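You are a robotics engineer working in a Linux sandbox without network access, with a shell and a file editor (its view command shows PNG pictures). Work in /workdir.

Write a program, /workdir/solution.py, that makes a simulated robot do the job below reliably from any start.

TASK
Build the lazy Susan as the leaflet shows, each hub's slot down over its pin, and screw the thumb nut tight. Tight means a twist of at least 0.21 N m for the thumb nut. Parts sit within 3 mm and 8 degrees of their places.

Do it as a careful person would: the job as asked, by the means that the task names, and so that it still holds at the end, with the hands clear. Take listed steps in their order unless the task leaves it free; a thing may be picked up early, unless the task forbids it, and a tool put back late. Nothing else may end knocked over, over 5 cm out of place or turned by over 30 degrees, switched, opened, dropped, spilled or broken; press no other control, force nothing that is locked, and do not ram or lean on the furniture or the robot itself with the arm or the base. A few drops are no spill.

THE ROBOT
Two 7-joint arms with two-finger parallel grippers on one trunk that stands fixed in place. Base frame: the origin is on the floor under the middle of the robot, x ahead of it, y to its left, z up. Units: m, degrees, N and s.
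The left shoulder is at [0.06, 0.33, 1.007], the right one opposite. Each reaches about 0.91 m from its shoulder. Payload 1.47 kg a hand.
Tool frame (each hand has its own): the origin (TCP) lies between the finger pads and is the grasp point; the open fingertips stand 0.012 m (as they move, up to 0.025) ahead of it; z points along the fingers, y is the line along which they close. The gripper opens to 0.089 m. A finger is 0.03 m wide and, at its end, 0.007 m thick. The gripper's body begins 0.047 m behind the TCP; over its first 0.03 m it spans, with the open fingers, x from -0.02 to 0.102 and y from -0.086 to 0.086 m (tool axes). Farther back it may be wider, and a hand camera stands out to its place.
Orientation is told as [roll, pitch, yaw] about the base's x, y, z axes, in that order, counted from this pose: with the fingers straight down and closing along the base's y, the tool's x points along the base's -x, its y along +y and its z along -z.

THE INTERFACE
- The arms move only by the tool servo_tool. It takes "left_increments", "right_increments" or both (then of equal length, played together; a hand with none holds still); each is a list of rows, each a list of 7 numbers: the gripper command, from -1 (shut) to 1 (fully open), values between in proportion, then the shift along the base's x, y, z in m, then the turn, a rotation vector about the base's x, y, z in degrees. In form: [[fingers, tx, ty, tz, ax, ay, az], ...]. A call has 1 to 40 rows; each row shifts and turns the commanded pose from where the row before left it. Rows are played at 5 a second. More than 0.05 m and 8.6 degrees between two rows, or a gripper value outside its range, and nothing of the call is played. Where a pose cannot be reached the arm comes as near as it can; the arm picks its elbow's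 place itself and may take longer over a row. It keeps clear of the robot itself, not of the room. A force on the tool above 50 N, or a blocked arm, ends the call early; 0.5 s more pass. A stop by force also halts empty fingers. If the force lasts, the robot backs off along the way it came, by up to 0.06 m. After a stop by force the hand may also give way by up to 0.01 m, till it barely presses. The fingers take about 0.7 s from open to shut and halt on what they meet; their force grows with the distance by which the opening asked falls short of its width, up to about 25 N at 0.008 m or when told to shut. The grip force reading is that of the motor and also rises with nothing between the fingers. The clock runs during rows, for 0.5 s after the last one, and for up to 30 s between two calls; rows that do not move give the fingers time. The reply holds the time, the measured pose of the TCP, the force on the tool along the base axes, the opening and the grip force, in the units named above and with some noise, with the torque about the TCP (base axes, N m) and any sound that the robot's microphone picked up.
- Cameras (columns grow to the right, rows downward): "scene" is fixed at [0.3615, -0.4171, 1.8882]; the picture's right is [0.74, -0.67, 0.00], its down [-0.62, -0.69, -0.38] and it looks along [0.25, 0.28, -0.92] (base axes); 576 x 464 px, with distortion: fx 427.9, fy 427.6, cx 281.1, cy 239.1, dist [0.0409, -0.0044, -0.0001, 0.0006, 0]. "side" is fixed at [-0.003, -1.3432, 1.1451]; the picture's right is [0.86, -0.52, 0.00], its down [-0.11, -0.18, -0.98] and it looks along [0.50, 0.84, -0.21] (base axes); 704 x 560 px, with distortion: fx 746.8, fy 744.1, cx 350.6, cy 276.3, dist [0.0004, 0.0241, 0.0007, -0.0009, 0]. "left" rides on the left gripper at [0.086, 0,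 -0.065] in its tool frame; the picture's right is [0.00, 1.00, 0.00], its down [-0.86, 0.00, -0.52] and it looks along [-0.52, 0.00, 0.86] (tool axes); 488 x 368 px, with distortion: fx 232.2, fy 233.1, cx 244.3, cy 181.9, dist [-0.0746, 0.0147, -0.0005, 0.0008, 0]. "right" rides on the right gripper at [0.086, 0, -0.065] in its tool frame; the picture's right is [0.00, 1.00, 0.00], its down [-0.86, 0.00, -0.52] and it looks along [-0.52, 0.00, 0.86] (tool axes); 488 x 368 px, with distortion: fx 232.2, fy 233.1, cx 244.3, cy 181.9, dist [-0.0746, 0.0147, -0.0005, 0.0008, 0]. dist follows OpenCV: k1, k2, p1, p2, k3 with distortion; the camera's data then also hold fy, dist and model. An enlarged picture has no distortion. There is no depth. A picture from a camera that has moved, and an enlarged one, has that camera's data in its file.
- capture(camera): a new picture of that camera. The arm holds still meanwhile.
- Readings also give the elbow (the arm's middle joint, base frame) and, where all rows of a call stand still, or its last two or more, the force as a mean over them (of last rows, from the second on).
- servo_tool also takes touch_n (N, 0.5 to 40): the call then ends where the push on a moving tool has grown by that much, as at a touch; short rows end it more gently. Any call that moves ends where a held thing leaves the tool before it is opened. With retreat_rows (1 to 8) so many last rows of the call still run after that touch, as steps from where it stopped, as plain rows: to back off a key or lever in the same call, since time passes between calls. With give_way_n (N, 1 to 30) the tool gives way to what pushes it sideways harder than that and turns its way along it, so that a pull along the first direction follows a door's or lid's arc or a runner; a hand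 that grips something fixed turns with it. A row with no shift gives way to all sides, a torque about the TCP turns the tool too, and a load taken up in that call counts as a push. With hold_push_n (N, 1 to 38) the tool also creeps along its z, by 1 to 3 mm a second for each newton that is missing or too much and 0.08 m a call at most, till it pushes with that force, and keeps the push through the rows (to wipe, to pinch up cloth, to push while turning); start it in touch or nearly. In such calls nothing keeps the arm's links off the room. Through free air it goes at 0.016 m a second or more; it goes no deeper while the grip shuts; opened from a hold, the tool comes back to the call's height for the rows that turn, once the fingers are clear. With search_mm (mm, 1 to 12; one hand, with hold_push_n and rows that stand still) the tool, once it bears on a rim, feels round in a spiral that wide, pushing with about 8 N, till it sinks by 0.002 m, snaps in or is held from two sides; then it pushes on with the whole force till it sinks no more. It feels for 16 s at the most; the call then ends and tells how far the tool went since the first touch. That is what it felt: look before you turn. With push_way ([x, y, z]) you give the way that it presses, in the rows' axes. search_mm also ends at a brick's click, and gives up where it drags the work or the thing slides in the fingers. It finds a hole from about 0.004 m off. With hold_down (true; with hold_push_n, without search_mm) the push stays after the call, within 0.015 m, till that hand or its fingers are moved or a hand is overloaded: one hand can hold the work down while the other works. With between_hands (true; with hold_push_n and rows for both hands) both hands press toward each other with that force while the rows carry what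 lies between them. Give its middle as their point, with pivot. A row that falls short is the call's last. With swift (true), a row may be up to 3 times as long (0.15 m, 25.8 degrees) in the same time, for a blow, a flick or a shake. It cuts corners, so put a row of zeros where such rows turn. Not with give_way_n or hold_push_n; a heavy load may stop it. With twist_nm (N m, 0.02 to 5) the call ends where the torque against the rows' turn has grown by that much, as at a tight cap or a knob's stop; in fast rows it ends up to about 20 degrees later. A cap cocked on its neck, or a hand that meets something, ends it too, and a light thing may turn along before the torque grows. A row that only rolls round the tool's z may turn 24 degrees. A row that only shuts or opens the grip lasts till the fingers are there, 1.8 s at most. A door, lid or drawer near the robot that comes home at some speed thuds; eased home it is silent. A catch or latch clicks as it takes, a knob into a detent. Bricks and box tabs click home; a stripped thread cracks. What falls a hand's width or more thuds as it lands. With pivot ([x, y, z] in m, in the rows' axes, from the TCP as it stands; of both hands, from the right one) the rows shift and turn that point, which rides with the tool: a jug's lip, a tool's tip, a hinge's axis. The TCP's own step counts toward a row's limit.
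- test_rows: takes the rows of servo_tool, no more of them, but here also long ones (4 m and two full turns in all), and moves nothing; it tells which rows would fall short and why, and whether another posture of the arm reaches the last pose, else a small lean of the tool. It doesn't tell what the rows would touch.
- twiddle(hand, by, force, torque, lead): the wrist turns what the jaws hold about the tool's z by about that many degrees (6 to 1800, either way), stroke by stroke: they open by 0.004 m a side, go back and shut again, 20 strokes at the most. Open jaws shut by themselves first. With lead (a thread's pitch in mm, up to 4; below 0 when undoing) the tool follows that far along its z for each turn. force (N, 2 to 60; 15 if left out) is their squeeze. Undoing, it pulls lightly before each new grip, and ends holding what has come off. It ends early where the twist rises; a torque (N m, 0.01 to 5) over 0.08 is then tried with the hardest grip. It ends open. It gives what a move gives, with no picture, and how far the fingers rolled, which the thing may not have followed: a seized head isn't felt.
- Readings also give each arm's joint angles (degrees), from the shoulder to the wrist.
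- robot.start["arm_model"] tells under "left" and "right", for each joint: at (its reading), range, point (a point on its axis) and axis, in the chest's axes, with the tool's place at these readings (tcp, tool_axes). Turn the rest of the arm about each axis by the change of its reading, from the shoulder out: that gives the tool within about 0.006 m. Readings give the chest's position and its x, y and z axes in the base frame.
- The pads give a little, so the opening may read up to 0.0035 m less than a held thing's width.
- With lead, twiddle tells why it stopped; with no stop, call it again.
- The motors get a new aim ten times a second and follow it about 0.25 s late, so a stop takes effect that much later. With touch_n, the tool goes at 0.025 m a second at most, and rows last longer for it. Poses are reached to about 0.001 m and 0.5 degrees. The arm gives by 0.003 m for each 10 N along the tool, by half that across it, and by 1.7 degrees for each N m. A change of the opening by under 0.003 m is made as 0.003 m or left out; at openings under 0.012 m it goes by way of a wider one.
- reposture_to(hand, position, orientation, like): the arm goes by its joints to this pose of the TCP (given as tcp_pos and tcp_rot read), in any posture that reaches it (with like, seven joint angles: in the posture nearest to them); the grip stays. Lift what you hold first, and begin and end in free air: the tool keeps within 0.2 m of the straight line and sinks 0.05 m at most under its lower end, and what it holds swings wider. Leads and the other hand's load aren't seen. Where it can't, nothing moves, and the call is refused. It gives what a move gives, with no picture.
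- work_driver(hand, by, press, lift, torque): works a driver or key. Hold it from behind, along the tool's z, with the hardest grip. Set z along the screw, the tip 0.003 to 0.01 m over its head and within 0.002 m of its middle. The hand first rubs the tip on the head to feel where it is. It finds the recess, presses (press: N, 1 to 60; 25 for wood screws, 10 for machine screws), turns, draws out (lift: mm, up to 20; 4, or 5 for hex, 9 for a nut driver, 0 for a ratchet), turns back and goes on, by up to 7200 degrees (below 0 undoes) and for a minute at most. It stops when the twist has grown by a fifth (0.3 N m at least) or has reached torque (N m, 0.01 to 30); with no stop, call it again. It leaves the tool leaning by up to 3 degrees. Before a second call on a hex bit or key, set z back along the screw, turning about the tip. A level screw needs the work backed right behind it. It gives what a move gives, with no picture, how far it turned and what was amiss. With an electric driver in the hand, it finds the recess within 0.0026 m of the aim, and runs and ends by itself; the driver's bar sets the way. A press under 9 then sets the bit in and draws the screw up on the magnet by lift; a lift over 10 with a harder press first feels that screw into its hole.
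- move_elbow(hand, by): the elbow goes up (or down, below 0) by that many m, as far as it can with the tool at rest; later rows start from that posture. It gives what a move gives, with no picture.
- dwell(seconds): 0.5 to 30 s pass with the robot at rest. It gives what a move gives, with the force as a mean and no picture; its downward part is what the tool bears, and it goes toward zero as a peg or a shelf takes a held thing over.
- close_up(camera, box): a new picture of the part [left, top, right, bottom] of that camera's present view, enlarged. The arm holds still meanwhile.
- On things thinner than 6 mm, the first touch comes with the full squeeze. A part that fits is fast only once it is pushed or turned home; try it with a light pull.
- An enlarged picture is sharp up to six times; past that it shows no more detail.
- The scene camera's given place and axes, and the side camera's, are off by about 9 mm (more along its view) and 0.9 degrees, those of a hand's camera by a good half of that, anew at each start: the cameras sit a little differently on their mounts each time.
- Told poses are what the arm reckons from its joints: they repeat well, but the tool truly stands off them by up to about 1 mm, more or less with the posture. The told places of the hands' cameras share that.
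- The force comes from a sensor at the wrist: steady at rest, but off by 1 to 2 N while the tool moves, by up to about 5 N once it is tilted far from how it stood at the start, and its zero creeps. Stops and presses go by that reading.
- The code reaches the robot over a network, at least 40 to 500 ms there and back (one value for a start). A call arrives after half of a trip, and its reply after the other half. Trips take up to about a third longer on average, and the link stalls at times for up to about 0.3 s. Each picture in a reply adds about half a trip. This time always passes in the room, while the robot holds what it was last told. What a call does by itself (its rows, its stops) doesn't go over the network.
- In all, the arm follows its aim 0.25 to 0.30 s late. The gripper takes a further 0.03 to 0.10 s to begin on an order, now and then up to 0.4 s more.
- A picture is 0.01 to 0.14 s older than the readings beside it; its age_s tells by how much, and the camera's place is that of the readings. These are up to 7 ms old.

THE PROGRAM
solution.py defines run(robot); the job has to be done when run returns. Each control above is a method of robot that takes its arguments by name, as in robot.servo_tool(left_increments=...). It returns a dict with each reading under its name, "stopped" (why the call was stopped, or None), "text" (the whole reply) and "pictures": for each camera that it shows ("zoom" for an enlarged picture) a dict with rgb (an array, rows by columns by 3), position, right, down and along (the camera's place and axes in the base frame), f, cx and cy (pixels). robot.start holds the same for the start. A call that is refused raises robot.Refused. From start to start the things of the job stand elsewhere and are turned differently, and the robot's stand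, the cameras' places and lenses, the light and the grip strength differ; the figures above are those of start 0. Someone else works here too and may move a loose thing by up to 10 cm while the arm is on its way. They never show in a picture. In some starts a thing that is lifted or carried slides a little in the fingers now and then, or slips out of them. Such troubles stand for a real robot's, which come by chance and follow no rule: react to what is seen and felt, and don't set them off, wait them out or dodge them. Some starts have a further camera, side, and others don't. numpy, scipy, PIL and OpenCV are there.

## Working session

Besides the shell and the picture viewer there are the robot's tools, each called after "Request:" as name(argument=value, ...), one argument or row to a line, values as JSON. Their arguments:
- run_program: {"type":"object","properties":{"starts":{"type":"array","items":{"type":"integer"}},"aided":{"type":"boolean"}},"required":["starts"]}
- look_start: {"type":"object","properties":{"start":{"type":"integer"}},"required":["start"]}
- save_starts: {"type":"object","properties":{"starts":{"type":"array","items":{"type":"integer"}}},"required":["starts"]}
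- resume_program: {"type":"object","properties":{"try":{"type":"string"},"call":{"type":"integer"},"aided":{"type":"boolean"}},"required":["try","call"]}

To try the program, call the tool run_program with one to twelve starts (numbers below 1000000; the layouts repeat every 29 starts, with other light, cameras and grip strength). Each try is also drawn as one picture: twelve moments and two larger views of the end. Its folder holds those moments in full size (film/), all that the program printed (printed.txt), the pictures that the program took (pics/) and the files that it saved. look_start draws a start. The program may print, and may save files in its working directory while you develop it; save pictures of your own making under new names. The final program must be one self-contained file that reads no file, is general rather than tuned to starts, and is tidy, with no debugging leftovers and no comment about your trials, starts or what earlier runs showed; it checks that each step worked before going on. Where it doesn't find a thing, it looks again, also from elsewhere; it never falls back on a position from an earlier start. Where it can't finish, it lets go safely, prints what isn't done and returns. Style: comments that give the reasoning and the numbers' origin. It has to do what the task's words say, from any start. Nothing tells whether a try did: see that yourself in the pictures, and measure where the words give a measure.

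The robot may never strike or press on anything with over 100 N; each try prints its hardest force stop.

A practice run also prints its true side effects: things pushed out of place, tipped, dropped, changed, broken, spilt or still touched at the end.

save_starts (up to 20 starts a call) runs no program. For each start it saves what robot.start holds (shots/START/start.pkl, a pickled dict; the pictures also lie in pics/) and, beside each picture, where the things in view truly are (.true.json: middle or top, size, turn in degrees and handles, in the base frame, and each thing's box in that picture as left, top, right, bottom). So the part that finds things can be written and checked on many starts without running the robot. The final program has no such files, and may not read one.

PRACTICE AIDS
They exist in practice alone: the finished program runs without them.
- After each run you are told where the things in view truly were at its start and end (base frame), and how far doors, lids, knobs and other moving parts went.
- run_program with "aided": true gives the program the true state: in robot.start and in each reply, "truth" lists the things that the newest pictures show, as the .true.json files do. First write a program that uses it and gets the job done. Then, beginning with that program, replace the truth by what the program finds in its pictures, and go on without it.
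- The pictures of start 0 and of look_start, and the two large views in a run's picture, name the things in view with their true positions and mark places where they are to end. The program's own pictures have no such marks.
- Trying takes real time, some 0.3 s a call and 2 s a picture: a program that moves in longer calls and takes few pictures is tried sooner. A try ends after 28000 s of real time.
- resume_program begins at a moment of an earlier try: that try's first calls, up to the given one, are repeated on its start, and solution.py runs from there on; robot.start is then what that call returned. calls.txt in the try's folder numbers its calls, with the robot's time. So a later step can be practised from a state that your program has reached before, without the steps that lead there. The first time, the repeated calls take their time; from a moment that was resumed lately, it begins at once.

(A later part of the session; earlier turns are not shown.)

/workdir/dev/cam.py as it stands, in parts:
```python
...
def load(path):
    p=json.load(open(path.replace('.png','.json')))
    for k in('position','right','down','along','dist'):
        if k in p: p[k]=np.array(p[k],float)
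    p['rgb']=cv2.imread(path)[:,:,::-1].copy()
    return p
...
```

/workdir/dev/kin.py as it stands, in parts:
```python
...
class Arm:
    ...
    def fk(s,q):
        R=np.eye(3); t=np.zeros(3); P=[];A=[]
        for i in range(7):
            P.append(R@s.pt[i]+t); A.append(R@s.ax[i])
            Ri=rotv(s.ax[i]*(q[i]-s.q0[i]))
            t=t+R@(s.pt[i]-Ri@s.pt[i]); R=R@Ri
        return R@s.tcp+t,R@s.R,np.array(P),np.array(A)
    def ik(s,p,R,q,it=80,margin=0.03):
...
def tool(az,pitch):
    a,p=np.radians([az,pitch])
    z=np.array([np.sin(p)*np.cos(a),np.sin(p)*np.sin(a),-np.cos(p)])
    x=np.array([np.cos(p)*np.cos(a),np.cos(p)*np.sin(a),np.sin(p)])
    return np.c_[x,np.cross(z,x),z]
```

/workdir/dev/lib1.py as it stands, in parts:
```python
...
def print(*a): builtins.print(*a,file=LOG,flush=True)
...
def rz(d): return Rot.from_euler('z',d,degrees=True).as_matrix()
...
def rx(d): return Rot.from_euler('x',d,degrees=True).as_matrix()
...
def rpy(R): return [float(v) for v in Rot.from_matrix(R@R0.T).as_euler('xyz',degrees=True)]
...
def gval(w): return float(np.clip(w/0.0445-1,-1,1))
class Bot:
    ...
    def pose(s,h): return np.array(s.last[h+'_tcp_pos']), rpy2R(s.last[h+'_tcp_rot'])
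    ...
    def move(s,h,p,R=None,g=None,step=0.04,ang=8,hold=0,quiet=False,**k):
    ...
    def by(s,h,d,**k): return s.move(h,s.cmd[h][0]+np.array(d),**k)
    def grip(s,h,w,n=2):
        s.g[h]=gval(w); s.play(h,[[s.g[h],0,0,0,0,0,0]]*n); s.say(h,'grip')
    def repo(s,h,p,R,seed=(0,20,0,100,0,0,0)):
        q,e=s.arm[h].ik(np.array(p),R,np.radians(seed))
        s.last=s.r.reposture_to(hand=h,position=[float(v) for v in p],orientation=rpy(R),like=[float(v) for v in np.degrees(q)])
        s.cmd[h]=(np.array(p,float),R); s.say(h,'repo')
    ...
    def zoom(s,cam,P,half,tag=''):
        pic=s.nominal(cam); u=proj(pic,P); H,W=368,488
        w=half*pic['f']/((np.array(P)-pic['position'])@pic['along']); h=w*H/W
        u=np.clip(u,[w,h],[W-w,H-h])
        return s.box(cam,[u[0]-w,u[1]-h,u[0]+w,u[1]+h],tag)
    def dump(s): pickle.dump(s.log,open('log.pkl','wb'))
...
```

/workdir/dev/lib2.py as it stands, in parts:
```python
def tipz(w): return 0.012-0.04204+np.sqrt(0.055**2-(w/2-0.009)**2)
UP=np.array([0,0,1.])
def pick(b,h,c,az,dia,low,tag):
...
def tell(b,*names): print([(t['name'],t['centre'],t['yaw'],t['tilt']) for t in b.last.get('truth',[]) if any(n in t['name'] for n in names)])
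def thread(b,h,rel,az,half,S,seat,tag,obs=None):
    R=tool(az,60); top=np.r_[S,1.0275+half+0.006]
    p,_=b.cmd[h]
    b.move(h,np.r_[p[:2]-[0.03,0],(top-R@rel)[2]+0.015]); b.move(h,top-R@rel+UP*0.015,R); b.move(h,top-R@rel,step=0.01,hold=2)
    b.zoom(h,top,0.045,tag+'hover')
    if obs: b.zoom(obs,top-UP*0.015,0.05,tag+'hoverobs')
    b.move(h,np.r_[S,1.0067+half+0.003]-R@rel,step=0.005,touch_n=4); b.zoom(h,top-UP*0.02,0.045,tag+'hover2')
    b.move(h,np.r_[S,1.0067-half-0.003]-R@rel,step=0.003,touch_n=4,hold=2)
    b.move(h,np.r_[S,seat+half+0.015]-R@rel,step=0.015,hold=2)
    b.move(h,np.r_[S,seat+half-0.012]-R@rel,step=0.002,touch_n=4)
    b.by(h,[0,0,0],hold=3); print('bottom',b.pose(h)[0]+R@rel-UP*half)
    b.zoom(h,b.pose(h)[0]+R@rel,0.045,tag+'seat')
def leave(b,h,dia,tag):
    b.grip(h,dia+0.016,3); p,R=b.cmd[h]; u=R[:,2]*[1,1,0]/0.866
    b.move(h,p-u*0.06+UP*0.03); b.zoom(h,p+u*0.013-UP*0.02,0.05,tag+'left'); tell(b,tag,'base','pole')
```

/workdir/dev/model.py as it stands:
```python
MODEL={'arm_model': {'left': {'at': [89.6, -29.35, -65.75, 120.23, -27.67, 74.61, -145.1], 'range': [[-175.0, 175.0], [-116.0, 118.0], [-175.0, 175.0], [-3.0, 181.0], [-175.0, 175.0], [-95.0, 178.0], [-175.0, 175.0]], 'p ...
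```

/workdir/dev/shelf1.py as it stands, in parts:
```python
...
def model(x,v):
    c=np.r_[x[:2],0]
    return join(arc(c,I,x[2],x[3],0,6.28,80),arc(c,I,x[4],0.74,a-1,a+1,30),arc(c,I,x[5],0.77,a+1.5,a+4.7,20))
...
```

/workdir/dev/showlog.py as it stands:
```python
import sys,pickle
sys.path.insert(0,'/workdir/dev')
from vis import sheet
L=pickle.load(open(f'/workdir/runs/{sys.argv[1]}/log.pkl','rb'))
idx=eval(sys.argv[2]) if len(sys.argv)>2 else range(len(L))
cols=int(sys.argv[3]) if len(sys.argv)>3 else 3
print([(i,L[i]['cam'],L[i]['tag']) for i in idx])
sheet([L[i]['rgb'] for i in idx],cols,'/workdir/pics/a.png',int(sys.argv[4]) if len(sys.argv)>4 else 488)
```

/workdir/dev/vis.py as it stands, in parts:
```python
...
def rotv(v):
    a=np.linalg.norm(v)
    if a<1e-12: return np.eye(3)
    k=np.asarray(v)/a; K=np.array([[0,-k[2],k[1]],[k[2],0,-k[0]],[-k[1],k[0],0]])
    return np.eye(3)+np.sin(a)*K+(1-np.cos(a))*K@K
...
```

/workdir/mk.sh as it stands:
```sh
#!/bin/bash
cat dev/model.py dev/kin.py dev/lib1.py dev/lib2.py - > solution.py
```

Request:
resume_program(
  try="017_start7",
  call=209,
  aided=true,
)

```text
start 7: the program ran to its end; ended at 326 s after 16 calls; force stops 0; side effects: carousel pin is still touched; picture: runs/019_start7/film.png
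truly, at the start (base frame, m): carousel base middle [0.737, -0.105, 0.761], turned -92.0 degrees; carousel pole middle [0.558, -0.1, 0.759], turned 5.0 degrees; shelf pin middle [0.703, 0.054, 0.757], turned -76.0 degrees; shelf hub middle [0.569, 0.124, 0.751], turned -102.0 degrees; bearing ring middle [0.56, 0.191, 0.744], turned -76.0 degrees; carousel shelf middle [0.755, 0.225, 0.755], turned -90.0 degrees; shelf collar middle [0.582, 0.265, 0.747], turned -96.0 degrees; shelf pin middle [0.674, -0.264, 0.757], turned -82.0 degrees; shelf hub middle [0.57, -0.314, 0.751], turned -103.0 degrees; bearing ring middle [0.595, -0.383, 0.744], turned -70.0 degrees; carousel shelf middle [0.784, -0.453, 0.755], turned -81.0 degrees; shelf collar middle [0.542, -0.489, 0.747], turned -88.0 degrees; pivot plate middle [0.574, 0.392, 0.746], turned -112.0 degrees; thumb nut middle [0.581, -0.59, 0.747], turned -67.0 degrees; pole rest middle [0.559, -0.099, 0.749], turned -85.0 degrees; pin rest middle [0.674, -0.263, 0.748], turned -82.0 degrees
truly, at the end (base frame, m): carousel base middle [0.737, -0.105, 0.761], turned -92.0 degrees; carousel pole middle [0.737, -0.105, 0.892], turned 88.0 degrees; shelf pin middle [0.696, -0.103, 0.917], turned -91.0 degrees; shelf hub middle [0.569, 0.124, 0.751], turned -102.0 degrees; bearing ring middle [0.56, 0.191, 0.744], turned -76.0 degrees; carousel shelf middle [0.755, 0.225, 0.755], turned -90.0 degrees; shelf collar middle [0.582, 0.265, 0.747], turned -96.0 degrees; carousel shelf middle [0.738, -0.105, 0.841], turned -58.0 degrees; shelf collar middle [0.737, -0.104, 0.863], turned -58.0 degrees; pivot plate middle [0.574, 0.392, 0.746], turned -112.0 degrees; thumb nut middle [0.581, -0.59, 0.747], turned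 -67.0 degrees; pin rest middle [0.674, -0.264, 0.748], turned -82.0 degrees; pole rest middle [0.558, -0.099, 0.749], turned -85.0 degrees; pin rest middle [0.702, 0.055, 0.748], turned -75.0 degrees; carousel leaflet middle [1.017, 0.173, 0.873], turned -85.0 degrees
```

```bash
cd /workdir; r=$(ls runs|tail -1); cut -c1-250 runs/$r/log.txt ; tail -1 runs/$r/calls.txt; python3 dev/showlog.py $r "range(1,len(L))" 4 400
```

```text
 r [ 0.6601 -0.1893  0.9255] 0.9 [-0.4, -0.1, 0.1] -0.02 0.0479 [-62  54 130 -11] 
 l [0.6087 0.0367 0.8754] 1.2 [-0.1, 0.4, -0.1] -0.07 0.0157 [ 36  41 110 -55] 
 l [0.6258 0.0484 0.7998] 1.0 [-0.1, -0.4, 0.0] 0.04 0.0157 [ 35  52 107 -56] 
 l [0.6843 0.0607 0.7885] 0.8 [-0.3, -0.3, 0.0] 0.01 0.0157 [ 33  58  96 -50] 
 l [0.6852 0.0567 0.7776] 0.0 [0.0, -0.2, 0.4] 0.01 0.0157 [ 34  60  94 -50] stopped in row 8 (left hand): the force on the tool changed by as much
grip l [0.6852 0.0568 0.7776] 0.1 [-0.2, -0.3, 0.2] 0.03 0.0059 [ 34  60  94 -50] 
 l [0.6848 0.057  0.7893] 0.6 [-0.3, -0.3, -0.2] 0.04 0.0059 [ 34  58  95 -49] 
 l [0.607  0.0381 0.8095] 1.0 [0.0, -0.4, -0.2] 0.04 0.0059 [ 37  50 109 -57] 
 l [0.6073 0.038  0.9298] 0.7 [-0.4, 0.0, 0.1] 0.0 0.0059 [ 37  34 109 -51] 
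 l [ 0.6506 -0.0861  0.9311] 0.9 [-0.5, -0.3, -0.3] 0.06 0.0059 [ 25  44 106 -47] 
 l [ 0.6805 -0.0874  0.9304] 1.2 [-0.4, -0.3, -0.5] 0.05 0.0059 [ 25  47  99 -43] 
[('carousel pole', [0.737, -0.105, 0.892], 88.0, 0), ('shelf pin', [0.696, -0.103, 0.916], -91.0, 90), ('pole rest', [0.558, -0.099, 0.749], -85.0, 0)]
225 325.8 s close_up
[(1, 'left', 'pre'), (2, 'left', 'held'), (3, 'left', 'own'), (4, 'right', 'obs')]
```

View /workdir/pics/a.png

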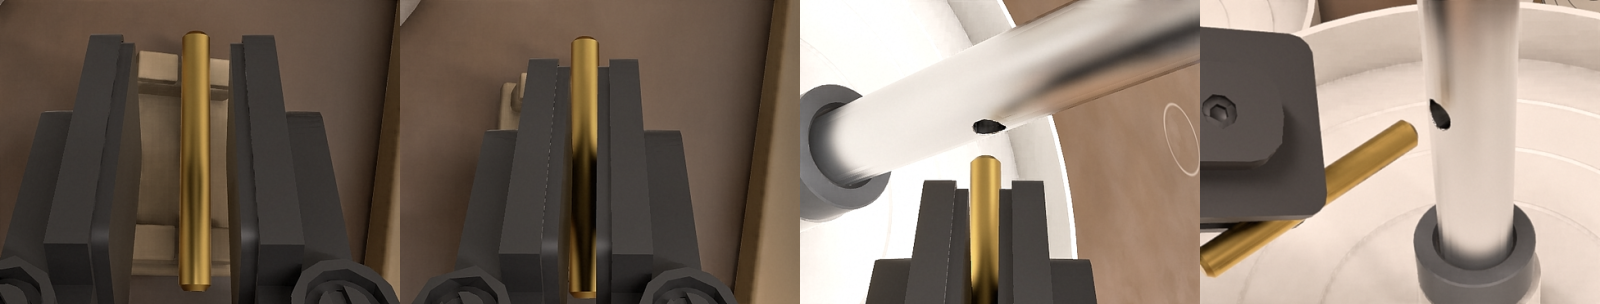

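```bash
cd /workdir; sed -i 's/def thread(b,h,rel,az,half,S,seat,tag,obs=None):/def thread(b,h,rel,az,half,S,seat,tag,obs=None,lip=1.0067):/; s/np.r_\[S,1.0067+half+0.003\]/np.r_[S,lip+half+0.003]/; s/    b.move(h,np.r_\[S,1.0067-half-0.003\]-R@rel,step=0.003,touch_n=4,hold=2)/    if lip<1.01: b.move(h,np.r_[S,1.0067-half-0.003]-R@rel,step=0.003,touch_n=4,hold=2)/; s/    b.move(h,np.r_\[S,seat+half+0.015\]-R@rel,step=0.015,hold=2)/    if lip<1.01: b.move(h,np.r_[S,seat+half+0.015]-R@rel,step=0.015,hold=2)/; s/np.r_\[p\[:2\]-\[0.03,0\],/np.r_[max(p[0]-0.03,0.62),p[1],/' dev/lib2.py
./mk.sh <<'E'
def run(robot):
    b=Bot(robot); h='left'
    S=np.array([0.7374,-0.1050]); b.cmd['right']=(b.pose('right')[0],tool(45,62)); b.cmd[h]=(b.pose(h)[0],rz(-2)@rx(-50)@tool(0,60))
    H=np.r_[S,0.9175]; u=rz(-2)[:,0]
    b.by(h,u*0.018+[0,-0.0007,0.0007],step=0.002,touch_n=3,hold=2); b.zoom('right',H-u*0.02,0.04,'obs')
    b.grip(h,0.016); b.by(h,-u*0.04,step=0.01); b.zoom('right',H-u*0.02,0.04,'obs'); tell(b,'shelf pin','pole')
    b.move(h,[0.60,0.08,0.95],tool(-20,60))
    h='right'; R=tool(-2,86); face=R@[-0.004,0,tipz(0)]
    b.move(h,H-u*0.08-face,R,g=-1); b.move(h,H-u*0.052-face-UP*0.002,hold=2)
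    b.move(h,H-u*0.025-face+UP*0.001,step=0.002,touch_n=2.5,hold=2)
    b.by(h,-u*0.05+UP*0.02,R=tool(-2,60),g=gval(0.06)); b.zoom(h,H,0.05,'own'); tell(b,'shelf pin','base','pole')
    b.move(h,[0.60,-0.3,1.0],tool(10,60))
    h='left'
    for tag,c,az,az2,dia,low,half,seat,lip in (('hub',[0.569,0.124,0.751],-12-28,-30,0.044,0.745,0.011,0.9115,1.0067),('ring',[0.56,0.191,0.744],-15,-30,0.042,0.7418,0.004,0.9335,1.0067),
            ('shelf',[0.755,0.225,0.755],-8,-30,0.034,0.751,0.015,0.9415,1.0067),('collar',[0.582,0.265,0.747],-5,-30,0.032,0.743,0.007,0.9715,1.0067),('plate',[0.574,0.392,0.746],0,-30,0.054,0.742,0.006,1.0067,1.0275)):
        print(tag)
        b.move(h,[c[0]-0.08,c[1],max(0.9,b.cmd[h][0][2])],tool(az,60),quiet=True)
        rel=pick(b,h,c,az,dia,low,tag)
        if tag=='shelf': b.by(h,[-0.06,0.02,0.03])
        thread(b,h,rel,az2,half,S,seat,tag,lip=lip)
        leave(b,h,dia,tag)
        b.by(h,[-0.03,0.03,0.04],quiet=True)
    b.move(h,[0.60,0.08,1.02],tool(-50,62)); b.zoom(h,np.r_[S,1.0],0.05,'top')
    b.dump()
E
```

```text
(no output)
```

Request:
resume_program(
  try="019_start7",
  call=225,
  aided=true,
)

```text
start 7: the program ran to its end; ended at 537 s after 143 calls; force stops 0; side effects: none; picture: runs/020_start7/film.png
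truly, at the start (base frame, m): carousel base middle [0.737, -0.105, 0.761], turned -92.0 degrees; carousel pole middle [0.558, -0.1, 0.759], turned 5.0 degrees; shelf pin middle [0.703, 0.054, 0.757], turned -76.0 degrees; shelf hub middle [0.569, 0.124, 0.751], turned -102.0 degrees; bearing ring middle [0.56, 0.191, 0.744], turned -76.0 degrees; carousel shelf middle [0.755, 0.225, 0.755], turned -90.0 degrees; shelf collar middle [0.582, 0.265, 0.747], turned -96.0 degrees; shelf pin middle [0.674, -0.264, 0.757], turned -82.0 degrees; shelf hub middle [0.57, -0.314, 0.751], turned -103.0 degrees; bearing ring middle [0.595, -0.383, 0.744], turned -70.0 degrees; carousel shelf middle [0.784, -0.453, 0.755], turned -81.0 degrees; shelf collar middle [0.542, -0.489, 0.747], turned -88.0 degrees; pivot plate middle [0.574, 0.392, 0.746], turned -112.0 degrees; thumb nut middle [0.581, -0.59, 0.747], turned -67.0 degrees; pole rest middle [0.559, -0.099, 0.749], turned -85.0 degrees; pin rest middle [0.674, -0.263, 0.748], turned -82.0 degrees
truly, at the end (base frame, m): carousel base middle [0.737, -0.106, 0.761], turned -92.0 degrees; carousel pole middle [0.737, -0.105, 0.892], turned 88.0 degrees; shelf hub middle [0.755, -0.007, 0.847], turned 15.0 degrees; bearing ring middle [0.787, -0.118, 0.835], turned -128.0 degrees; carousel shelf middle [0.738, -0.105, 0.886], turned -111.0 degrees; shelf collar middle [0.737, -0.105, 0.908], turned -122.0 degrees; carousel shelf middle [0.737, -0.105, 0.841], turned -58.0 degrees; shelf collar middle [0.738, -0.106, 0.863], turned -59.0 degrees; pivot plate middle [0.738, -0.106, 1.013], turned -142.0 degrees; thumb nut middle [0.581, -0.59, 0.747], turned -67.0 degrees; pin rest middle [0.674, -0.264, 0.748], turned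 -82.0 degrees; pin rest middle [0.702, 0.055, 0.748], turned -75.0 degrees; pole rest middle [0.558, -0.099, 0.749], turned -85.0 degrees
```

```bash
cd /workdir; r=$(ls runs|tail -1); cut -c1-250 runs/$r/log.txt | awk 'NR<13 || /stopped|bottom|^\[|^[a-z]+$/' ; tail -1 runs/$r/calls.txt; python3 dev/showlog.py $r "[0,1,2,10]+list(range(36,len(L)))" 4 400
```

```text
 l [ 0.6987 -0.0888  0.9314] 0.1 [-0.4, -0.1, -0.3] 0.05 0.0059 [ 25  49  95 -40] 
grip l [ 0.6987 -0.0888  0.9315] 0.2 [-0.5, -0.3, -0.1] 0.06 0.016 [ 25  49  95 -40] 
 l [ 0.659  -0.0871  0.9317] 0.6 [-0.5, -0.2, 0.0] 0.04 0.016 [ 24  45 104 -46] 
[('carousel pole', [0.737, -0.105, 0.892], 88.0, 0), ('shelf pin', [0.714, -0.106, 0.915], -87.0, 95), ('pole rest', [0.558, -0.099, 0.749], -85.0, 0)]
 l [0.5997 0.0799 0.9502] 0.4 [-0.4, -0.5, 0.0] 0.08 0.016 [ 20  15 138 -35] 
 r [ 0.6332 -0.1012  0.9226] 0.7 [-0.1, -0.2, -0.4] 0.04 0.0 [ -3  63 115 -93] 
 r [ 0.6617 -0.1029  0.9217] 0.8 [-0.2, -0.3, -0.3] 0.05 0.0 [ -3  64 110 -88] 
 r [ 0.6744 -0.1028  0.923 ] 0.0 [-0.1, -0.2, -0.3] 0.05 0.0 [ -2  64 107 -86] stopped in row 10 (right hand): the force on the tool changed by as mu
 r [ 0.6249 -0.1017  0.9423] 1.1 [0.0, -0.6, 0.0] 0.07 0.0605 [-11  49 115 -72] 
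[('carousel base', [0.737, -0.105, 0.761], -92.0, 0), ('carousel pole', [0.737, -0.105, 0.892], 88.0, 0), ('shelf pin', [0.718, -0.105, 0.916], -88.0, 93), ('pole rest', [0.558, -0.099, 0.749], -85.0, 0)]
 r [ 0.5995 -0.3002  0.9996] 0.7 [0.0, -0.1, -0.8] 0.04 0.0605 [-81  39 143 -38] 
hub
 l [ 0.7177 -0.078   1.0577] 0.0 [-0.5, -0.2, 0.8] 0.05 0.044 [ 44  51  45 -34] stopped in row 4 (left hand): the force on the tool changed by as much
 l [ 0.7174 -0.0788  1.0578] 0.0 [-0.7, -0.2, 1.7] 0.07 0.044 [ 44  51  45 -34] stopped in row 4 (left hand): the force on the tool changed by as much
 l [ 0.7259 -0.0953  0.9628] 0.0 [-5.5, 3.9, 2.4] 0.04 0.0428 [ 41  51  59 -18] stopped in row 4 (left hand): the force on the tool changed by as much
bottom [ 0.7364 -0.1016  0.9327]
[('carousel base', [0.738, -0.106, 0.761], -92.0, 0), ('carousel pole', [0.738, -0.101, 0.893], 88.0, 2), ('shelf hub', [0.755, -0.005, 0.845], 11.0, 94), ('pole rest', [0.558, -0.099, 0.749], -85.0, 0)]
ring
 l [ 0.7294 -0.1036  1.0542] 0.0 [-0.5, 0.1, 0.6] 0.01 0.042 [171 -55  77  31] stopped in row 3 (left hand): the force on the tool changed by as much
 l [ 0.729  -0.1037  1.0542] 0.0 [-0.5, 0.0, 0.6] 0.04 0.042 [171 -55  77  32] stopped in row 3 (left hand): the force on the tool changed by as much
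bottom [ 0.7381 -0.1052  0.9223]
[('carousel base', [0.737, -0.106, 0.761], -92.0, 0), ('carousel pole', [0.737, -0.101, 0.893], 88.0, 2), ('bearing ring', [0.787, -0.117, 0.835], -128.0, 176), ('pole rest', [0.558, -0.099, 0.749], -85.0, 0)]
shelf
 l [ 0.7282 -0.0982  1.0433] 0.0 [-0.6, 0.1, -0.1] 0.03 0.0336 [168 -58  79  33] stopped in row 4 (left hand): the force on the tool changed by as much
 l [ 0.7262 -0.1011  1.0366] 0.0 [0.2, 0.4, 0.7] -0.03 0.0333 [167 -59  80  31] stopped in row 6 (left hand): the arm was blocked; the commanded pose 
 l [ 0.7252 -0.1025  1.0367] 0.0 [-0.3, 0.1, 0.6] 0.03 0.0333 [168 -59  80  31] stopped in row 4 (left hand): the force on the tool changed by as much
bottom [ 0.7351 -0.1087  1.0002]
[('carousel base', [0.737, -0.106, 0.761], -92.0, 0), ('carousel pole', [0.738, -0.102, 0.893], 88.0, 2), ('shelf pin', [0.691, 0.003, 0.825], 118.0, 92), ('shelf hub', [0.755, -0.005, 0.844], 8.0, 94), ('carousel shelf', [0.738, -0.102, 0.886], -111
collar
bottom [ 0.7373 -0.1049  0.9588]
[('carousel base', [0.737, -0.106, 0.761], -92.0, 0), ('carousel pole', [0.737, -0.105, 0.892], 88.0, 0), ('shelf collar', [0.737, -0.105, 0.908], -122.0, 1), ('shelf collar', [0.738, -0.106, 0.863], -59.0, 2), ('pole rest', [0.558, -0.099, 0.749], -
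plate
 l [ 0.7288 -0.1011  1.033 ] 0.0 [-0.4, 0.4, 0.2] -0.01 0.0532 [166 -69  80  42] stopped in row 14 (left hand): the force on the tool changed by as muc
bottom [ 0.7374 -0.1056  1.0081]
[('carousel base', [0.737, -0.106, 0.761], -92.0, 0), ('carousel pole', [0.737, -0.105, 0.892], 88.0, 0), ('pivot plate', [0.738, -0.106, 1.013], -142.0, 0), ('pole rest', [0.558, -0.099, 0.749], -85.0, 0)]
368 537.2 s close_up
[(0, 'right', 'obs'), (1, 'right', 'obs'), (2, 'right', 'own'), (10, 'left', 'hubleft'), (36, 'left', 'platefar'), (37, 'left', 'plateover'), (38, 'left', 'plateheld'), (39, 'left', 'platehover'), (40, 'left', 'platehover2'), (41, 'left', 'plateseat'), (42, 'left', 'plateleft'), (43, 'left', 'top')]
```

View /workdir/pics/a.png

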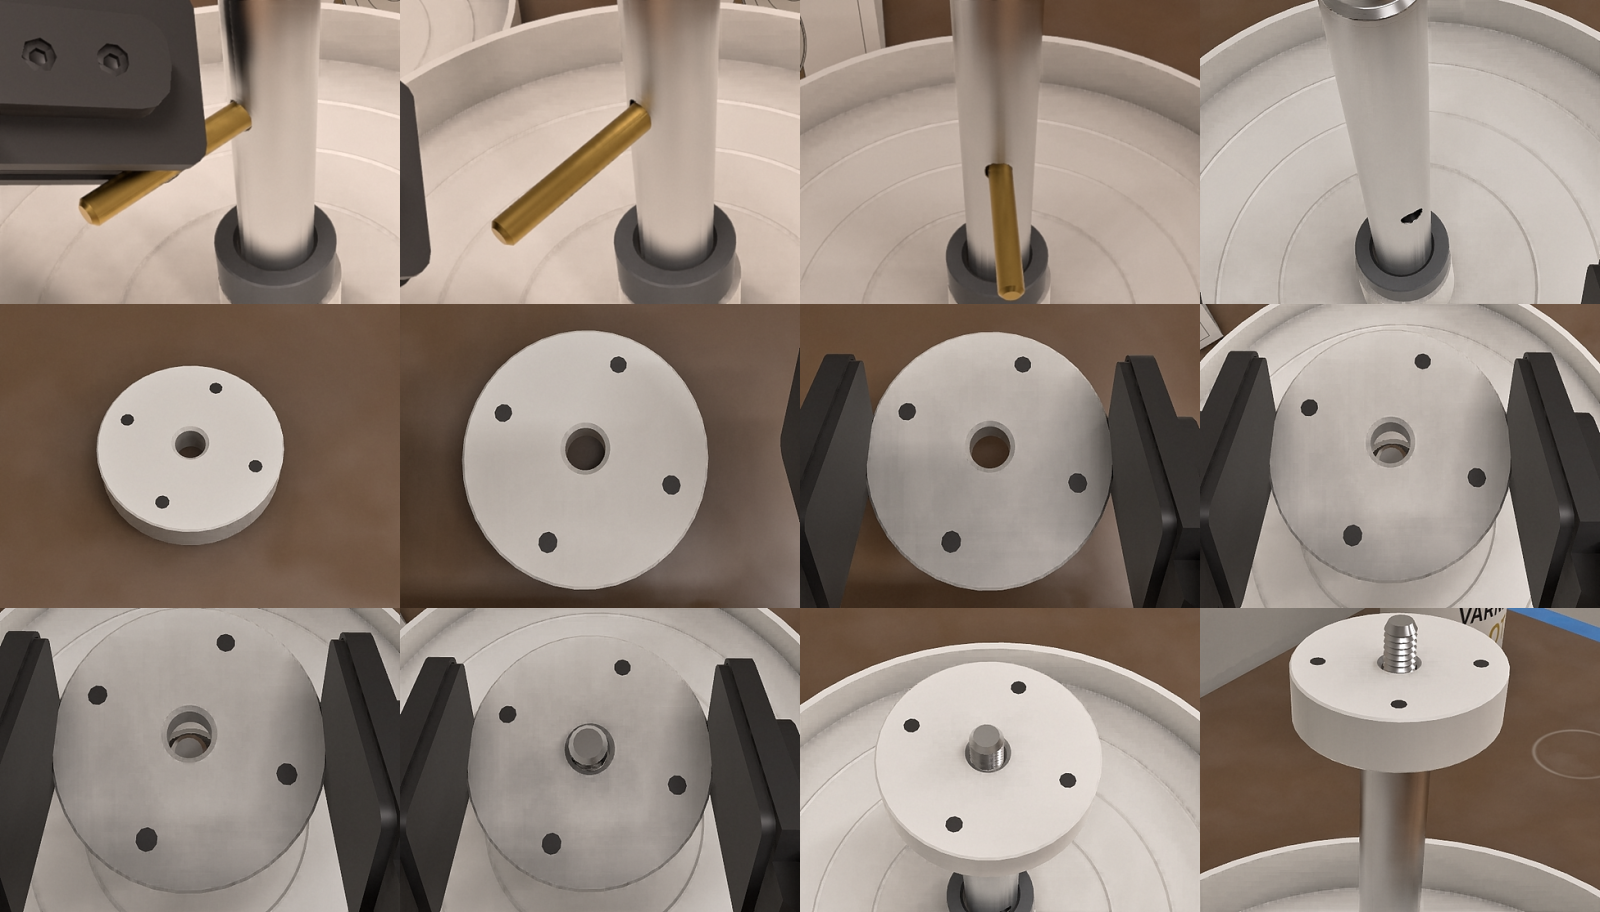

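```bash
cd /workdir; r=020_start7; cut -c1-330 runs/$r/log.txt | sed -n '/^hub/,/^ring/p' | sed -n '2,16p'; cut -c1-200 runs/$r/log.txt | sed -n '/^shelf/,/^collar/p' | sed -n '7,16p';  python3 dev/showlog.py $r "[4,5,6,7,8,15,16,24]" 4 300
```

```text
 l [0.5067 0.1769 0.8296] 0.7 [-0.3, 0.0, -0.1] 0.05 0.0596 [ -7  30 153 -61] 
 l [0.5598 0.1338 0.804 ] 2.7 [-0.4, -0.2, -0.2] 0.07 0.0596 [ -2  39 141 -56] 
 l [0.5599 0.1322 0.775 ] 1.3 [-0.3, -0.1, -0.1] 0.04 0.0596 [ -1  45 138 -59] 
 l [0.5604 0.1319 0.7703] 0.9 [-0.5, -0.1, -0.1] 0.06 0.0596 [ -1  46 138 -60] 
grip l [0.5602 0.132  0.7702] 0.9 [-0.5, -0.2, -0.2] 0.06 0.044 [ -1  46 138 -60] 
 l [0.5601 0.1315 0.8098] 0.4 [-0.2, -0.1, -0.6] 0.01 0.044 [ -2  38 141 -56] 
 l [0.6195 0.1321 1.0793] 1.2 [-0.3, -0.3, -0.6] 0.05 0.044 [-16  10 108 -32] 
 l [ 0.7175 -0.0774  1.0787] 23.4 [-0.7, -0.4, -0.5] 0.07 0.044 [ 39  58  26 -43] 
    ['left hand out of reach, approached as far as the arm can: row 7 (row 7: the arm is stretched; short by 0.023 m and 1.0 degrees)']
 l [ 0.717  -0.0771  1.0633] 23.9 [-0.2, -0.2, -0.3] 0.04 0.044 [ 43  52  42 -36] 
 l [ 0.7177 -0.078   1.0577] 0.0 [-0.5, -0.2, 0.8] 0.05 0.044 [ 44  51  45 -34] stopped in row 4 (left hand): the force on the tool changed by as much
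 l [ 0.7174 -0.0788  1.0578] 0.0 [-0.7, -0.2, 1.7] 0.07 0.044 [ 44  51  45 -34] stopped in row 4 (left hand): the force on the tool changed by as much
 l [ 0.7263 -0.0958  0.963 ] 7.0 [-7.4, 5.6, 7.4] 0.05 0.0428 [ 40  50  59 -17] 
 l [ 0.7259 -0.0953  0.9628] 0.0 [-5.5, 3.9, 2.4] 0.04 0.0428 [ 41  51  59 -18] stopped in row 4 (left hand): the force on the tool changed by as much
 l [ 0.7263 -0.0953  0.9629] 0.4 [-5.6, 4.3, 2.6] 0.06 0.0428 [ 41  51  59 -18] 
 l [0.7435 0.2278 0.8159] 1.2 [-0.6, 0.1, -2.8] -0.02 0.0336 [136 -62 104  30] 
 l [0.6833 0.2475 0.8465] 0.9 [-0.6, 0.0, -2.5] 0.0 0.0336 [124 -53 119  31] 
 l [0.6531 0.2471 1.0848] 0.5 [-0.3, 0.2, -2.8] -0.03 0.0336 [ 94 -37 123  24] 
 l [ 0.7286 -0.0983  1.0855] 1.3 [-0.5, -0.1, -2.8] 0.02 0.0336 [168 -57  76  36] 
 l [ 0.7276 -0.0979  1.0697] 1.0 [-0.4, 0.1, -2.8] 0.0 0.0336 [168 -57  78  35] 
 l [ 0.728  -0.0987  1.045 ] 1.3 [-0.5, 0.2, -2.6] 0.02 0.0336 [168 -58  79  33] 
 l [ 0.7282 -0.0982  1.0433] 0.0 [-0.6, 0.1, -0.1] 0.03 0.0336 [168 -58  79  33] stopped in row 4 (left hand): the force on the tool changed by as much
 l [ 0.7262 -0.1011  1.0366] 0.0 [0.2, 0.4, 0.7] -0.03 0.0333 [167 -59  80  31] stopped in row 6 (left hand): the arm was blocked; the commanded pose 
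 l [ 0.7252 -0.1025  1.0367] 0.0 [-0.3, 0.1, 0.6] 0.03 0.0333 [168 -59  80  31] stopped in row 4 (left hand): the force on the tool changed by as much
 l [ 0.7253 -0.1026  1.0367] 0.1 [-0.3, 0.0, -0.1] 0.02 0.0333 [168 -59  80  31] 
[(4, 'left', 'hubfar'), (5, 'left', 'hubover'), (6, 'left', 'hubheld'), (7, 'left', 'hubhover'), (8, 'left', 'hubhover2'), (15, 'left', 'ringhover'), (16, 'left', 'ringhover2'), (24, 'left', 'shelfhover2')]
```

View /workdir/pics/a.png

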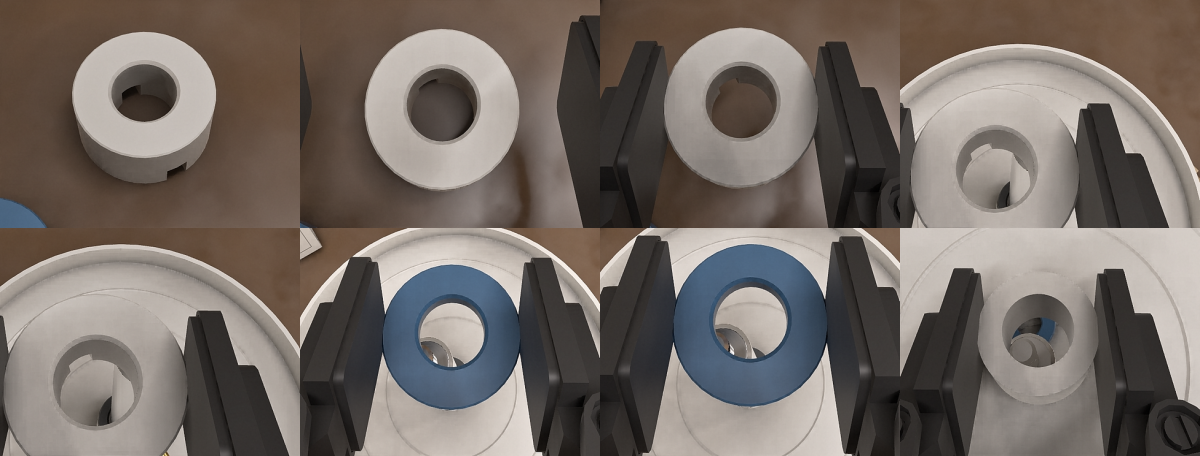

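```bash
cd /workdir; python3 - <<'E'
import pickle,numpy as np
exec(open('dev/model.py').read())
print(np.round(MODEL['arm_model']['left']['range']).tolist())
for r in('017_start7','020_start7'):
    for p in pickle.load(open(f'runs/{r}/log.pkl','rb')):
        if any(p['tag'].endswith(k) for k in('over','seat')):
            h=p['cam']; s=p['state']; print(p['tag'],h[0],np.round(s[h+'_tcp_pos'],2),np.round(s[h+'_joint angles']).astype(int),np.round(s[h+'_elbow'],2))
E
```

```text
[[-175.0, 175.0], [-116.0, 118.0], [-175.0, 175.0], [-3.0, 181.0], [-175.0, 175.0], [-95.0, 178.0], [-175.0, 175.0]]
hubover r [ 0.56 -0.32  0.8 ] [-27  41  30 151   6 -68 -21] [ 0.28 -0.41  1.2 ]
hubhover r [ 0.73 -0.11  1.06] [-140  -18  153  111  -19   -7   27] [ 0.18 -0.26  1.27]
hubseat r [ 0.73 -0.11  0.83] [-135  -52  147  111   -8  -36   33] [ 0.26 -0.17  1.15]
ringover r [ 0.58 -0.38  0.8 ] [-154  -49  139  144  -18  -70   31] [ 0.3  -0.25  1.17]
ringhover r [ 0.73 -0.11  1.06] [-131  -21  154  104   63   -4  -50] [ 0.17 -0.23  1.26]
ringseat r [ 0.73 -0.11  0.85] [-116  -52  130   98  152   18 -115] [ 0.21 -0.12  1.16]
shelfover r [ 0.77 -0.45  0.81] [-145  -61  128   95  150   27 -110] [ 0.31 -0.21  1.12]
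shelfhover r [ 0.73 -0.11  1.07] [-113  -26  132  102   79    4  -59] [ 0.16 -0.2   1.26]
shelfseat r [ 0.73 -0.11  0.86] [-113  -53  126   99  148   19 -109] [ 0.2  -0.11  1.16]
collarover r [ 0.53 -0.49  0.8 ] [-128  -33  116  146  166   44 -141] [ 0.21 -0.22  1.24]
collarhover r [ 0.73 -0.11  1.06] [ -16   37   64   89   86  -37 -106] [ 0.26 -0.34  1.23]
collarseat r [ 0.72 -0.11  0.88] [-18  58  61 106  40 -47 -71] [ 0.32 -0.37  1.14]
hubover l [0.56 0.13 0.8 ] [ -2  39   8 141 -33 -56  -5] [0.29 0.33 1.2 ]
hubhover l [ 0.72 -0.08  1.06] [  43   52  -41   42 -129  -36  157] [0.27 0.18 1.16]
hubseat l [ 0.73 -0.1   0.96] [  41   51  -26   59 -122  -18  138] [0.27 0.18 1.15]
ringover l [0.55 0.19 0.8 ] [ 114  -58 -110  144 -166   46  114] [0.21 0.55 1.15]
ringhover l [ 0.73 -0.1   1.06] [ 171  -55 -113   77  -97   31   57] [0.32 0.32 1.16]
ringseat l [ 0.73 -0.1   0.95] [ 172  -61 -120   79 -116   26   74] [0.33 0.32 1.12]
shelfover l [0.74 0.23 0.81] [ 136  -63 -121  104 -153   30  106] [0.29 0.49 1.12]
shelfhover l [ 0.73 -0.1   1.07] [ 168  -57 -107   78 -100   35   55] [0.32 0.34 1.15]
shelfseat l [ 0.73 -0.1   1.04] [ 168  -59 -109   80 -111   31   65] [0.32 0.34 1.14]
collarover l [0.57 0.27 0.8 ] [ 102  -66 -108  144 -164   50  105] [0.17 0.59 1.11]
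collarhover l [ 0.73 -0.1   1.06] [ 167  -61 -103   78 -104   38   55] [0.33 0.34 1.14]
collarseat l [ 0.73 -0.1   0.99] [ 167  -65 -107   81 -115   34   64] [0.34 0.34 1.12]
plateover l [0.56 0.39 0.8 ] [  78  -86 -109  143 -164   41   78] [0.05 0.63 1.01]
platehover l [ 0.73 -0.1   1.06] [ 166  -68  -95   78 -111   43   53] [0.34 0.34 1.11]
plateseat l [ 0.73 -0.1   1.03] [ 166  -69  -97   80 -114   42   56] [0.34 0.35 1.11]
```

```bash
cd /workdir; cat >> dev/kin.py <<'E'
def ik7(arm,p,R,seed,j7):
    # posture with the last joint held
    q=np.radians(seed).astype(float); q[6]=np.radians(j7)
    for _ in range(100):
        p1,R1,P,A=arm.fk(q)
        e=np.r_[p-p1,0.3*Rot.from_matrix(R@R1.T).as_rotvec()]
        if np.linalg.norm(e)<2e-4: break
        J=np.r_[np.cross(A,p1-P).T,0.3*A.T][:,:6]
        dq=J.T@np.linalg.solve(J@J.T+1e-4*np.eye(6),e); dq*=min(1,0.3/np.abs(dq).max())
        q[:6]+=dq
    return q,np.linalg.norm(e)
E
./mk.sh <<'E'
def run(robot):
    b=Bot(robot)
    def J(h,tag):
        print(tag,b.last['time'],np.round(b.last[h+'_joint angles']).astype(int),np.round(b.last[h+'_elbow'],2),np.round(np.linalg.norm(b.pose(h)[0]-b.cmd[h][0])*1e3))
    b.repo('right',[0.5,-0.45,1.0],tool(0,60))
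    for h,sg,az,picks,low in(('left',1,-35,((0.57,0.12,-45),(0.76,0.225,-8),(0.57,0.39,0)),0.96),('right',-1,15,((0.6,-0.32,10),(0.85,-0.45,-8),(0.56,-0.58,-25)),0.85)):
        for mode in('servo','repo'):
            for x,y,a in picks:
                print(h,mode,x,y)
                if mode=='repo' or x==picks[0][0] and y==picks[0][1]:
                    b.repo(h,[x-0.06,y,0.92],tool(a,60),seed=(0,35,0,120,0,-40,0))
                else: b.move(h,[x-0.06,y,0.92],tool(a,60),quiet=True)
                b.move(h,[x,y,0.83],quiet=True); J(h,' pick')
                b.move(h,[max(x-0.05,0.62),y,1.08],quiet=True); J(h,' lift')
                if mode=='servo': b.move(h,[0.79,-0.1,1.07],tool(az,60),quiet=True)
                else:
                    q,e=b.arm[h].ik(np.array([0.79,-0.1,1.07]),tool(az,60),np.radians([-sg*25,35,0,80,0,-10,0])); print('  like',np.round(np.degrees(q)),e)
                    b.last=robot.reposture_to(hand=h,position=[0.79,-0.1,1.07],orientation=rpy(tool(az,60)),like=[float(v) for v in np.degrees(q)]); b.cmd[h]=(np.array([0.79,-0.1,1.07]),tool(az,60))
                J(h,' hover')
                b.move(h,[0.79,-0.1,low],quiet=True); J(h,' seat')
                b.by(h,-0.1*rz(az)[:,0]+UP*0.04,quiet=True); J(h,' back')
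        b.move(h,[0.55,sg*0.45,1.0],tool(0,60),quiet=True)
E
```

```text
(no output)
```

Request:
run_program(
  starts=[7],
  aided=true,
)

```text
start 7: the program ran to its end; ended at 179 s after 75 calls; force stops 0; side effects: none; picture: runs/021_start7/film.png
truly, at the start (base frame, m): carousel base middle [0.737, -0.105, 0.761], turned -92.0 degrees; carousel pole middle [0.558, -0.1, 0.759], turned 5.0 degrees; shelf pin middle [0.703, 0.054, 0.757], turned -76.0 degrees; shelf hub middle [0.569, 0.124, 0.751], turned -102.0 degrees; bearing ring middle [0.56, 0.191, 0.744], turned -76.0 degrees; carousel shelf middle [0.755, 0.225, 0.755], turned -90.0 degrees; shelf collar middle [0.582, 0.265, 0.747], turned -96.0 degrees; shelf pin middle [0.674, -0.264, 0.757], turned -82.0 degrees; shelf hub middle [0.57, -0.314, 0.751], turned -103.0 degrees; bearing ring middle [0.595, -0.383, 0.744], turned -70.0 degrees; carousel shelf middle [0.784, -0.453, 0.755], turned -81.0 degrees; shelf collar middle [0.542, -0.489, 0.747], turned -88.0 degrees; pivot plate middle [0.574, 0.392, 0.746], turned -112.0 degrees; thumb nut middle [0.581, -0.59, 0.747], turned -67.0 degrees; pole rest middle [0.559, -0.099, 0.749], turned -85.0 degrees; pin rest middle [0.674, -0.263, 0.748], turned -82.0 degrees
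truly, at the end (base frame, m): carousel base middle [0.737, -0.105, 0.761], turned -92.0 degrees; carousel pole middle [0.558, -0.1, 0.759], turned 5.0 degrees; shelf pin middle [0.703, 0.054, 0.757], turned -76.0 degrees; shelf hub middle [0.569, 0.124, 0.751], turned -102.0 degrees; bearing ring middle [0.56, 0.191, 0.744], turned -76.0 degrees; carousel shelf middle [0.755, 0.225, 0.755], turned -90.0 degrees; shelf collar middle [0.582, 0.265, 0.747], turned -96.0 degrees; shelf pin middle [0.674, -0.264, 0.757], turned -82.0 degrees; shelf hub middle [0.57, -0.314, 0.751], turned -103.0 degrees; bearing ring middle [0.595, -0.383, 0.744], turned -70.0 degrees; carousel shelf middle [0.784, -0.453, 0.755], turned -81.0 degrees; shelf collar middle [0.542, -0.489, 0.747], turned -88.0 degrees; pivot plate middle [0.574, 0.392, 0.746], turned -112.0 degrees; thumb nut middle [0.581, -0.59, 0.747], turned -67.0 degrees; pin rest middle [0.674, -0.263, 0.748], turned -82.0 degrees; pole rest middle [0.559, -0.099, 0.749], turned -85.0 degrees
```

```bash
cd /workdir; r=$(ls runs|tail -1); grep -v "^repo" runs/$r/log.txt | cut -c1-120; cat runs/$r/printed.txt | tail -5
```

```text
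left servo 0.57 0.12
 pick 9.9 [ -7  36  13 137 -42 -50  -1] [0.27 0.35 1.21] 1.0
 lift 12.2 [ -16   14   19  103 -110  -36   86] [0.18 0.35 1.28] 1.0
 hover 14.3 [  27   56  -22   29 -133  -43  147] [0.31 0.23 1.13] 85.0
 seat 15.9 [  13   46   10   67 -129  -15  114] [0.3  0.27 1.17] 85.0
 back 17.5 [ -20   30   45   97 -138   -6  113] [0.24 0.35 1.24] 84.0
left servo 0.76 0.225
 pick 21.3 [ -53   52   57  110 -165   20  121] [0.24 0.5  1.17] 85.0
 lift 23.5 [ -61    8   57  107 -136  -14  124] [0.13 0.37 1.29] 85.0
 hover 27.0 [  25   54  -13   29 -143  -40  150] [0.31 0.23 1.14] 85.0
 seat 29.2 [  12   47   13   65 -139  -15  123] [0.3  0.27 1.17] 84.0
 back 30.9 [ -18   29   44   96 -145   -6  121] [0.24 0.35 1.24] 84.0
left servo 0.57 0.39
 pick 35.7 [-114   71   74  142 -163   21   83] [-0.01  0.61  1.09] 84.0
 lift 38.7 [-140   15  111  124 -116  -21   88] [0.05 0.4  1.3 ] 86.0
 hover 42.3 [-141  -57  120   42  -92  -49  132] [0.29 0.2  1.14] 86.0
 seat 44.5 [-135  -55  130   73  -71  -40   94] [0.27 0.18 1.15] 84.0
 back 46.8 [-120  -37  120  106  -65  -45   75] [0.2  0.18 1.23] 84.0
left repo 0.57 0.12
 pick 52.1 [ -8  36  13 137 -42 -50  -1] [0.27 0.35 1.21] 1.0
 lift 54.7 [ -17   14   20  103 -111  -35   86] [0.18 0.35 1.28] 1.0
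  like [ 30.  46.   2.  63.  14.  11. -17.] 3.707471046991206e-06
 hover 58.9 [ 29  46   3  64  13  10 -17] [0.28 0.21 1.17] 1.0
 seat 61.1 [ 26  54   9  69  13  -2 -21] [0.3  0.21 1.14] 1.0
 back 62.5 [ 14  31  20 103  13 -13 -23] [0.24 0.26 1.23] 1.0
left repo 0.76 0.225
 pick 66.2 [  8  46   2 110   3 -36  -3] [0.31 0.29 1.17] 0.0
 lift 68.7 [ 24   8 -13 121  12  -8  -9] [0.15 0.3  1.29] 1.0
  like [ 30.  46.   2.  63.  14.  11. -17.] 3.707471046991206e-06
 hover 71.0 [ 29  46   2  63  12  11 -15] [0.28 0.21 1.17] 1.0
 seat 72.6 [ 26  54  10  70  12  -2 -21] [0.3  0.21 1.14] 1.0
 back 74.1 [ 14  32  21 102  12 -13 -23] [0.25 0.27 1.23] 0.0
left repo 0.57 0.39
 pick 77.7 [-12  31  -1 150 -13 -61   0] [0.25 0.37 1.23] 0.0
 lift 81.0 [ -9  -4 -12 125 -92 -18  81] [0.09 0.35 1.3 ] 1.0
  like [ 30.  46.   2.  63.  14.  11. -17.] 3.707471046991206e-06
 hover 84.8 [ 29  46   2  63  13  11 -16] [0.28 0.21 1.17] 1.0
 seat 86.4 [ 26  54   9  69  13  -2 -21] [0.3  0.2  1.14] 1.0
 back 87.9 [ 14  31  20 102  13 -12 -23] [0.24 0.26 1.23] 1.0
right servo 0.6 -0.32
 pick 94.6 [ -9  33   2 145 -17 -57   0] [ 0.26 -0.36  1.23] 1.0
 lift 97.7 [-17  -3   1 124 -94 -23  81] [ 0.1  -0.34  1.3 ] 1.0
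 hover 100.1 [  34   51  -50   46 -122  -37  155] [ 0.29 -0.22  1.16] 2.0
 seat 102.3 [   3   50   16   77 -145    8  134] [ 0.32 -0.3   1.16] 1.0
 back 104.6 [  -5   29   23  106 -155   14  147] [ 0.24 -0.32  1.24] 1.0
right servo 0.85 -0.45
 pick 109.8 [ -21   61   14   61 -144    1  130] [ 0.33 -0.42  1.1 ] 1.0
 lift 112.0 [   4   43  -38   55 -127  -33  146] [ 0.29 -0.34  1.19] 4.0
 hover 114.7 [  31   49  -40   45 -134  -35  161] [ 0.29 -0.23  1.17] 2.0
 seat 117.5 [   8   50   10   76 -150    6  144] [ 0.31 -0.29  1.16] 1.0
 back 119.0 [  -7   29   25  106 -155   15  146] [ 0.25 -0.33  1.24] 0.0
right servo 0.56 -0.58
 pick 124.8 [  85  -42 -115  132 -164   33  129] [ 0.09 -0.55  1.21] 1.0
 lift 127.3 [  90   -4 -123  119  -85   -5   78] [ 0.1  -0.38  1.3 ] 1.0
 hover 130.7 [ 152  -45 -118   85  -92   25   61] [ 0.28 -0.39  1.2 ] 2.0
 seat 132.8 [ 157  -64 -126   85 -137   25   96] [ 0.33 -0.4   1.11] 2.0
 back 134.4 [ 141  -47 -119  111 -142   28  109] [ 0.27 -0.44  1.19] 2.0
right repo 0.6 -0.32
 pick 139.7 [ -9  32   2 145 -17 -57   0] [ 0.26 -0.36  1.23] 0.0
 lift 142.8 [-17  -3   1 124 -94 -23  81] [ 0.1  -0.34  1.3 ] 1.0
  like [25. 28. -9. 94.  3. -2.  2.] 1.1899438413795904e-05
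 hover 146.5 [25 28 -9 94  2 -2  2] [ 0.23 -0.26  1.24] 0.0
 seat 149.3 [ 23  51  -6  96   3 -26   3] [ 0.3  -0.23  1.15] 0.0
 back 150.7 [ 25  32  -6 123   4 -35   2] [ 0.24 -0.25  1.23] 1.0
right repo 0.85 -0.45
 pick 153.8 [ -9  59  -1  84  -5 -23   5] [ 0.33 -0.38  1.11] 1.0
 lift 155.9 [-16  24   7  98  -7  -2   4] [ 0.22 -0.37  1.25] 2.0
  like [25. 28. -9. 94.  3. -2.  2.] 1.1899438413795904e-05
 hover 157.9 [25 28 -9 94  2 -2  2] [ 0.23 -0.26  1.24] 1.0
 seat 160.0 [ 23  51  -6  96   3 -26   4] [ 0.3  -0.23  1.15] 0.0
 back 161.5 [ 25  33  -7 123   4 -35   2] [ 0.24 -0.25  1.23] 1.0
right repo 0.56 -0.58
 pick 166.4 [-19  34 -10 142  -6 -56   7] [ 0.25 -0.41  1.22] 0.0
 lift 169.2 [ -5   0 -12 128  38 -11 -34] [ 0.11 -0.35  1.3 ] 2.0
  like [25. 28. -9. 94.  3. -2.  2.] 1.1899438413795904e-05
 hover 170.9 [ 26  28 -10  94   3  -2   2] [ 0.23 -0.26  1.24] 1.0
 seat 173.8 [ 23  51  -6  96   4 -26   3] [ 0.3  -0.23  1.15] 0.0
 back 175.2 [ 25  32  -6 123   5 -35   2] [ 0.24 -0.25  1.23] 1.0
```

```bash
cd /workdir; ./mk.sh <<'E'
def run(robot):
    b=Bot(robot); h='right'
    S=np.array([0.7376,-0.1048]); H=np.r_[S,0.8017]; u=rz(-2)[:,0]; R=tool(-2,60); side=rz(-2)[:,1]
    b.cmd[h]=(b.pose(h)[0],R)
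    face=R@[0.006,0,tipz(0.006)]
    piv=H-u*0.0035; Q=rotv(-side*np.radians(4.7))
    p=piv+Q@(-u*0.034-face)
    b.move(h,p-u*0.02,Q@R); b.move(h,p,step=0.005,hold=2); b.zoom('left',H-u*0.025,0.04,'obs')
    b.grip(h,0,3); b.zoom('left',H-u*0.025,0.04,'obs'); tell(b,'shelf pin')
    b.move(h,piv-u*0.034-face,R,step=0.002,ang=1.5,hold=3); b.zoom('left',H-u*0.025,0.04,'obs'); tell(b,'shelf pin')
    for i in range(7):
        b.by(h,u*0.0032,step=0.0016,hold=3,touch_n=4)
        if b.last['stopped']: break
    b.zoom('left',H-u*0.025,0.04,'obs'); b.zoom(h,H,0.04,'own')
    b.grip(h,0.016); b.by(h,-u*0.04); b.zoom(h,H,0.04,'own'); tell(b,'shelf pin','base')
    b.dump()
E
```

```text
(no output)
```

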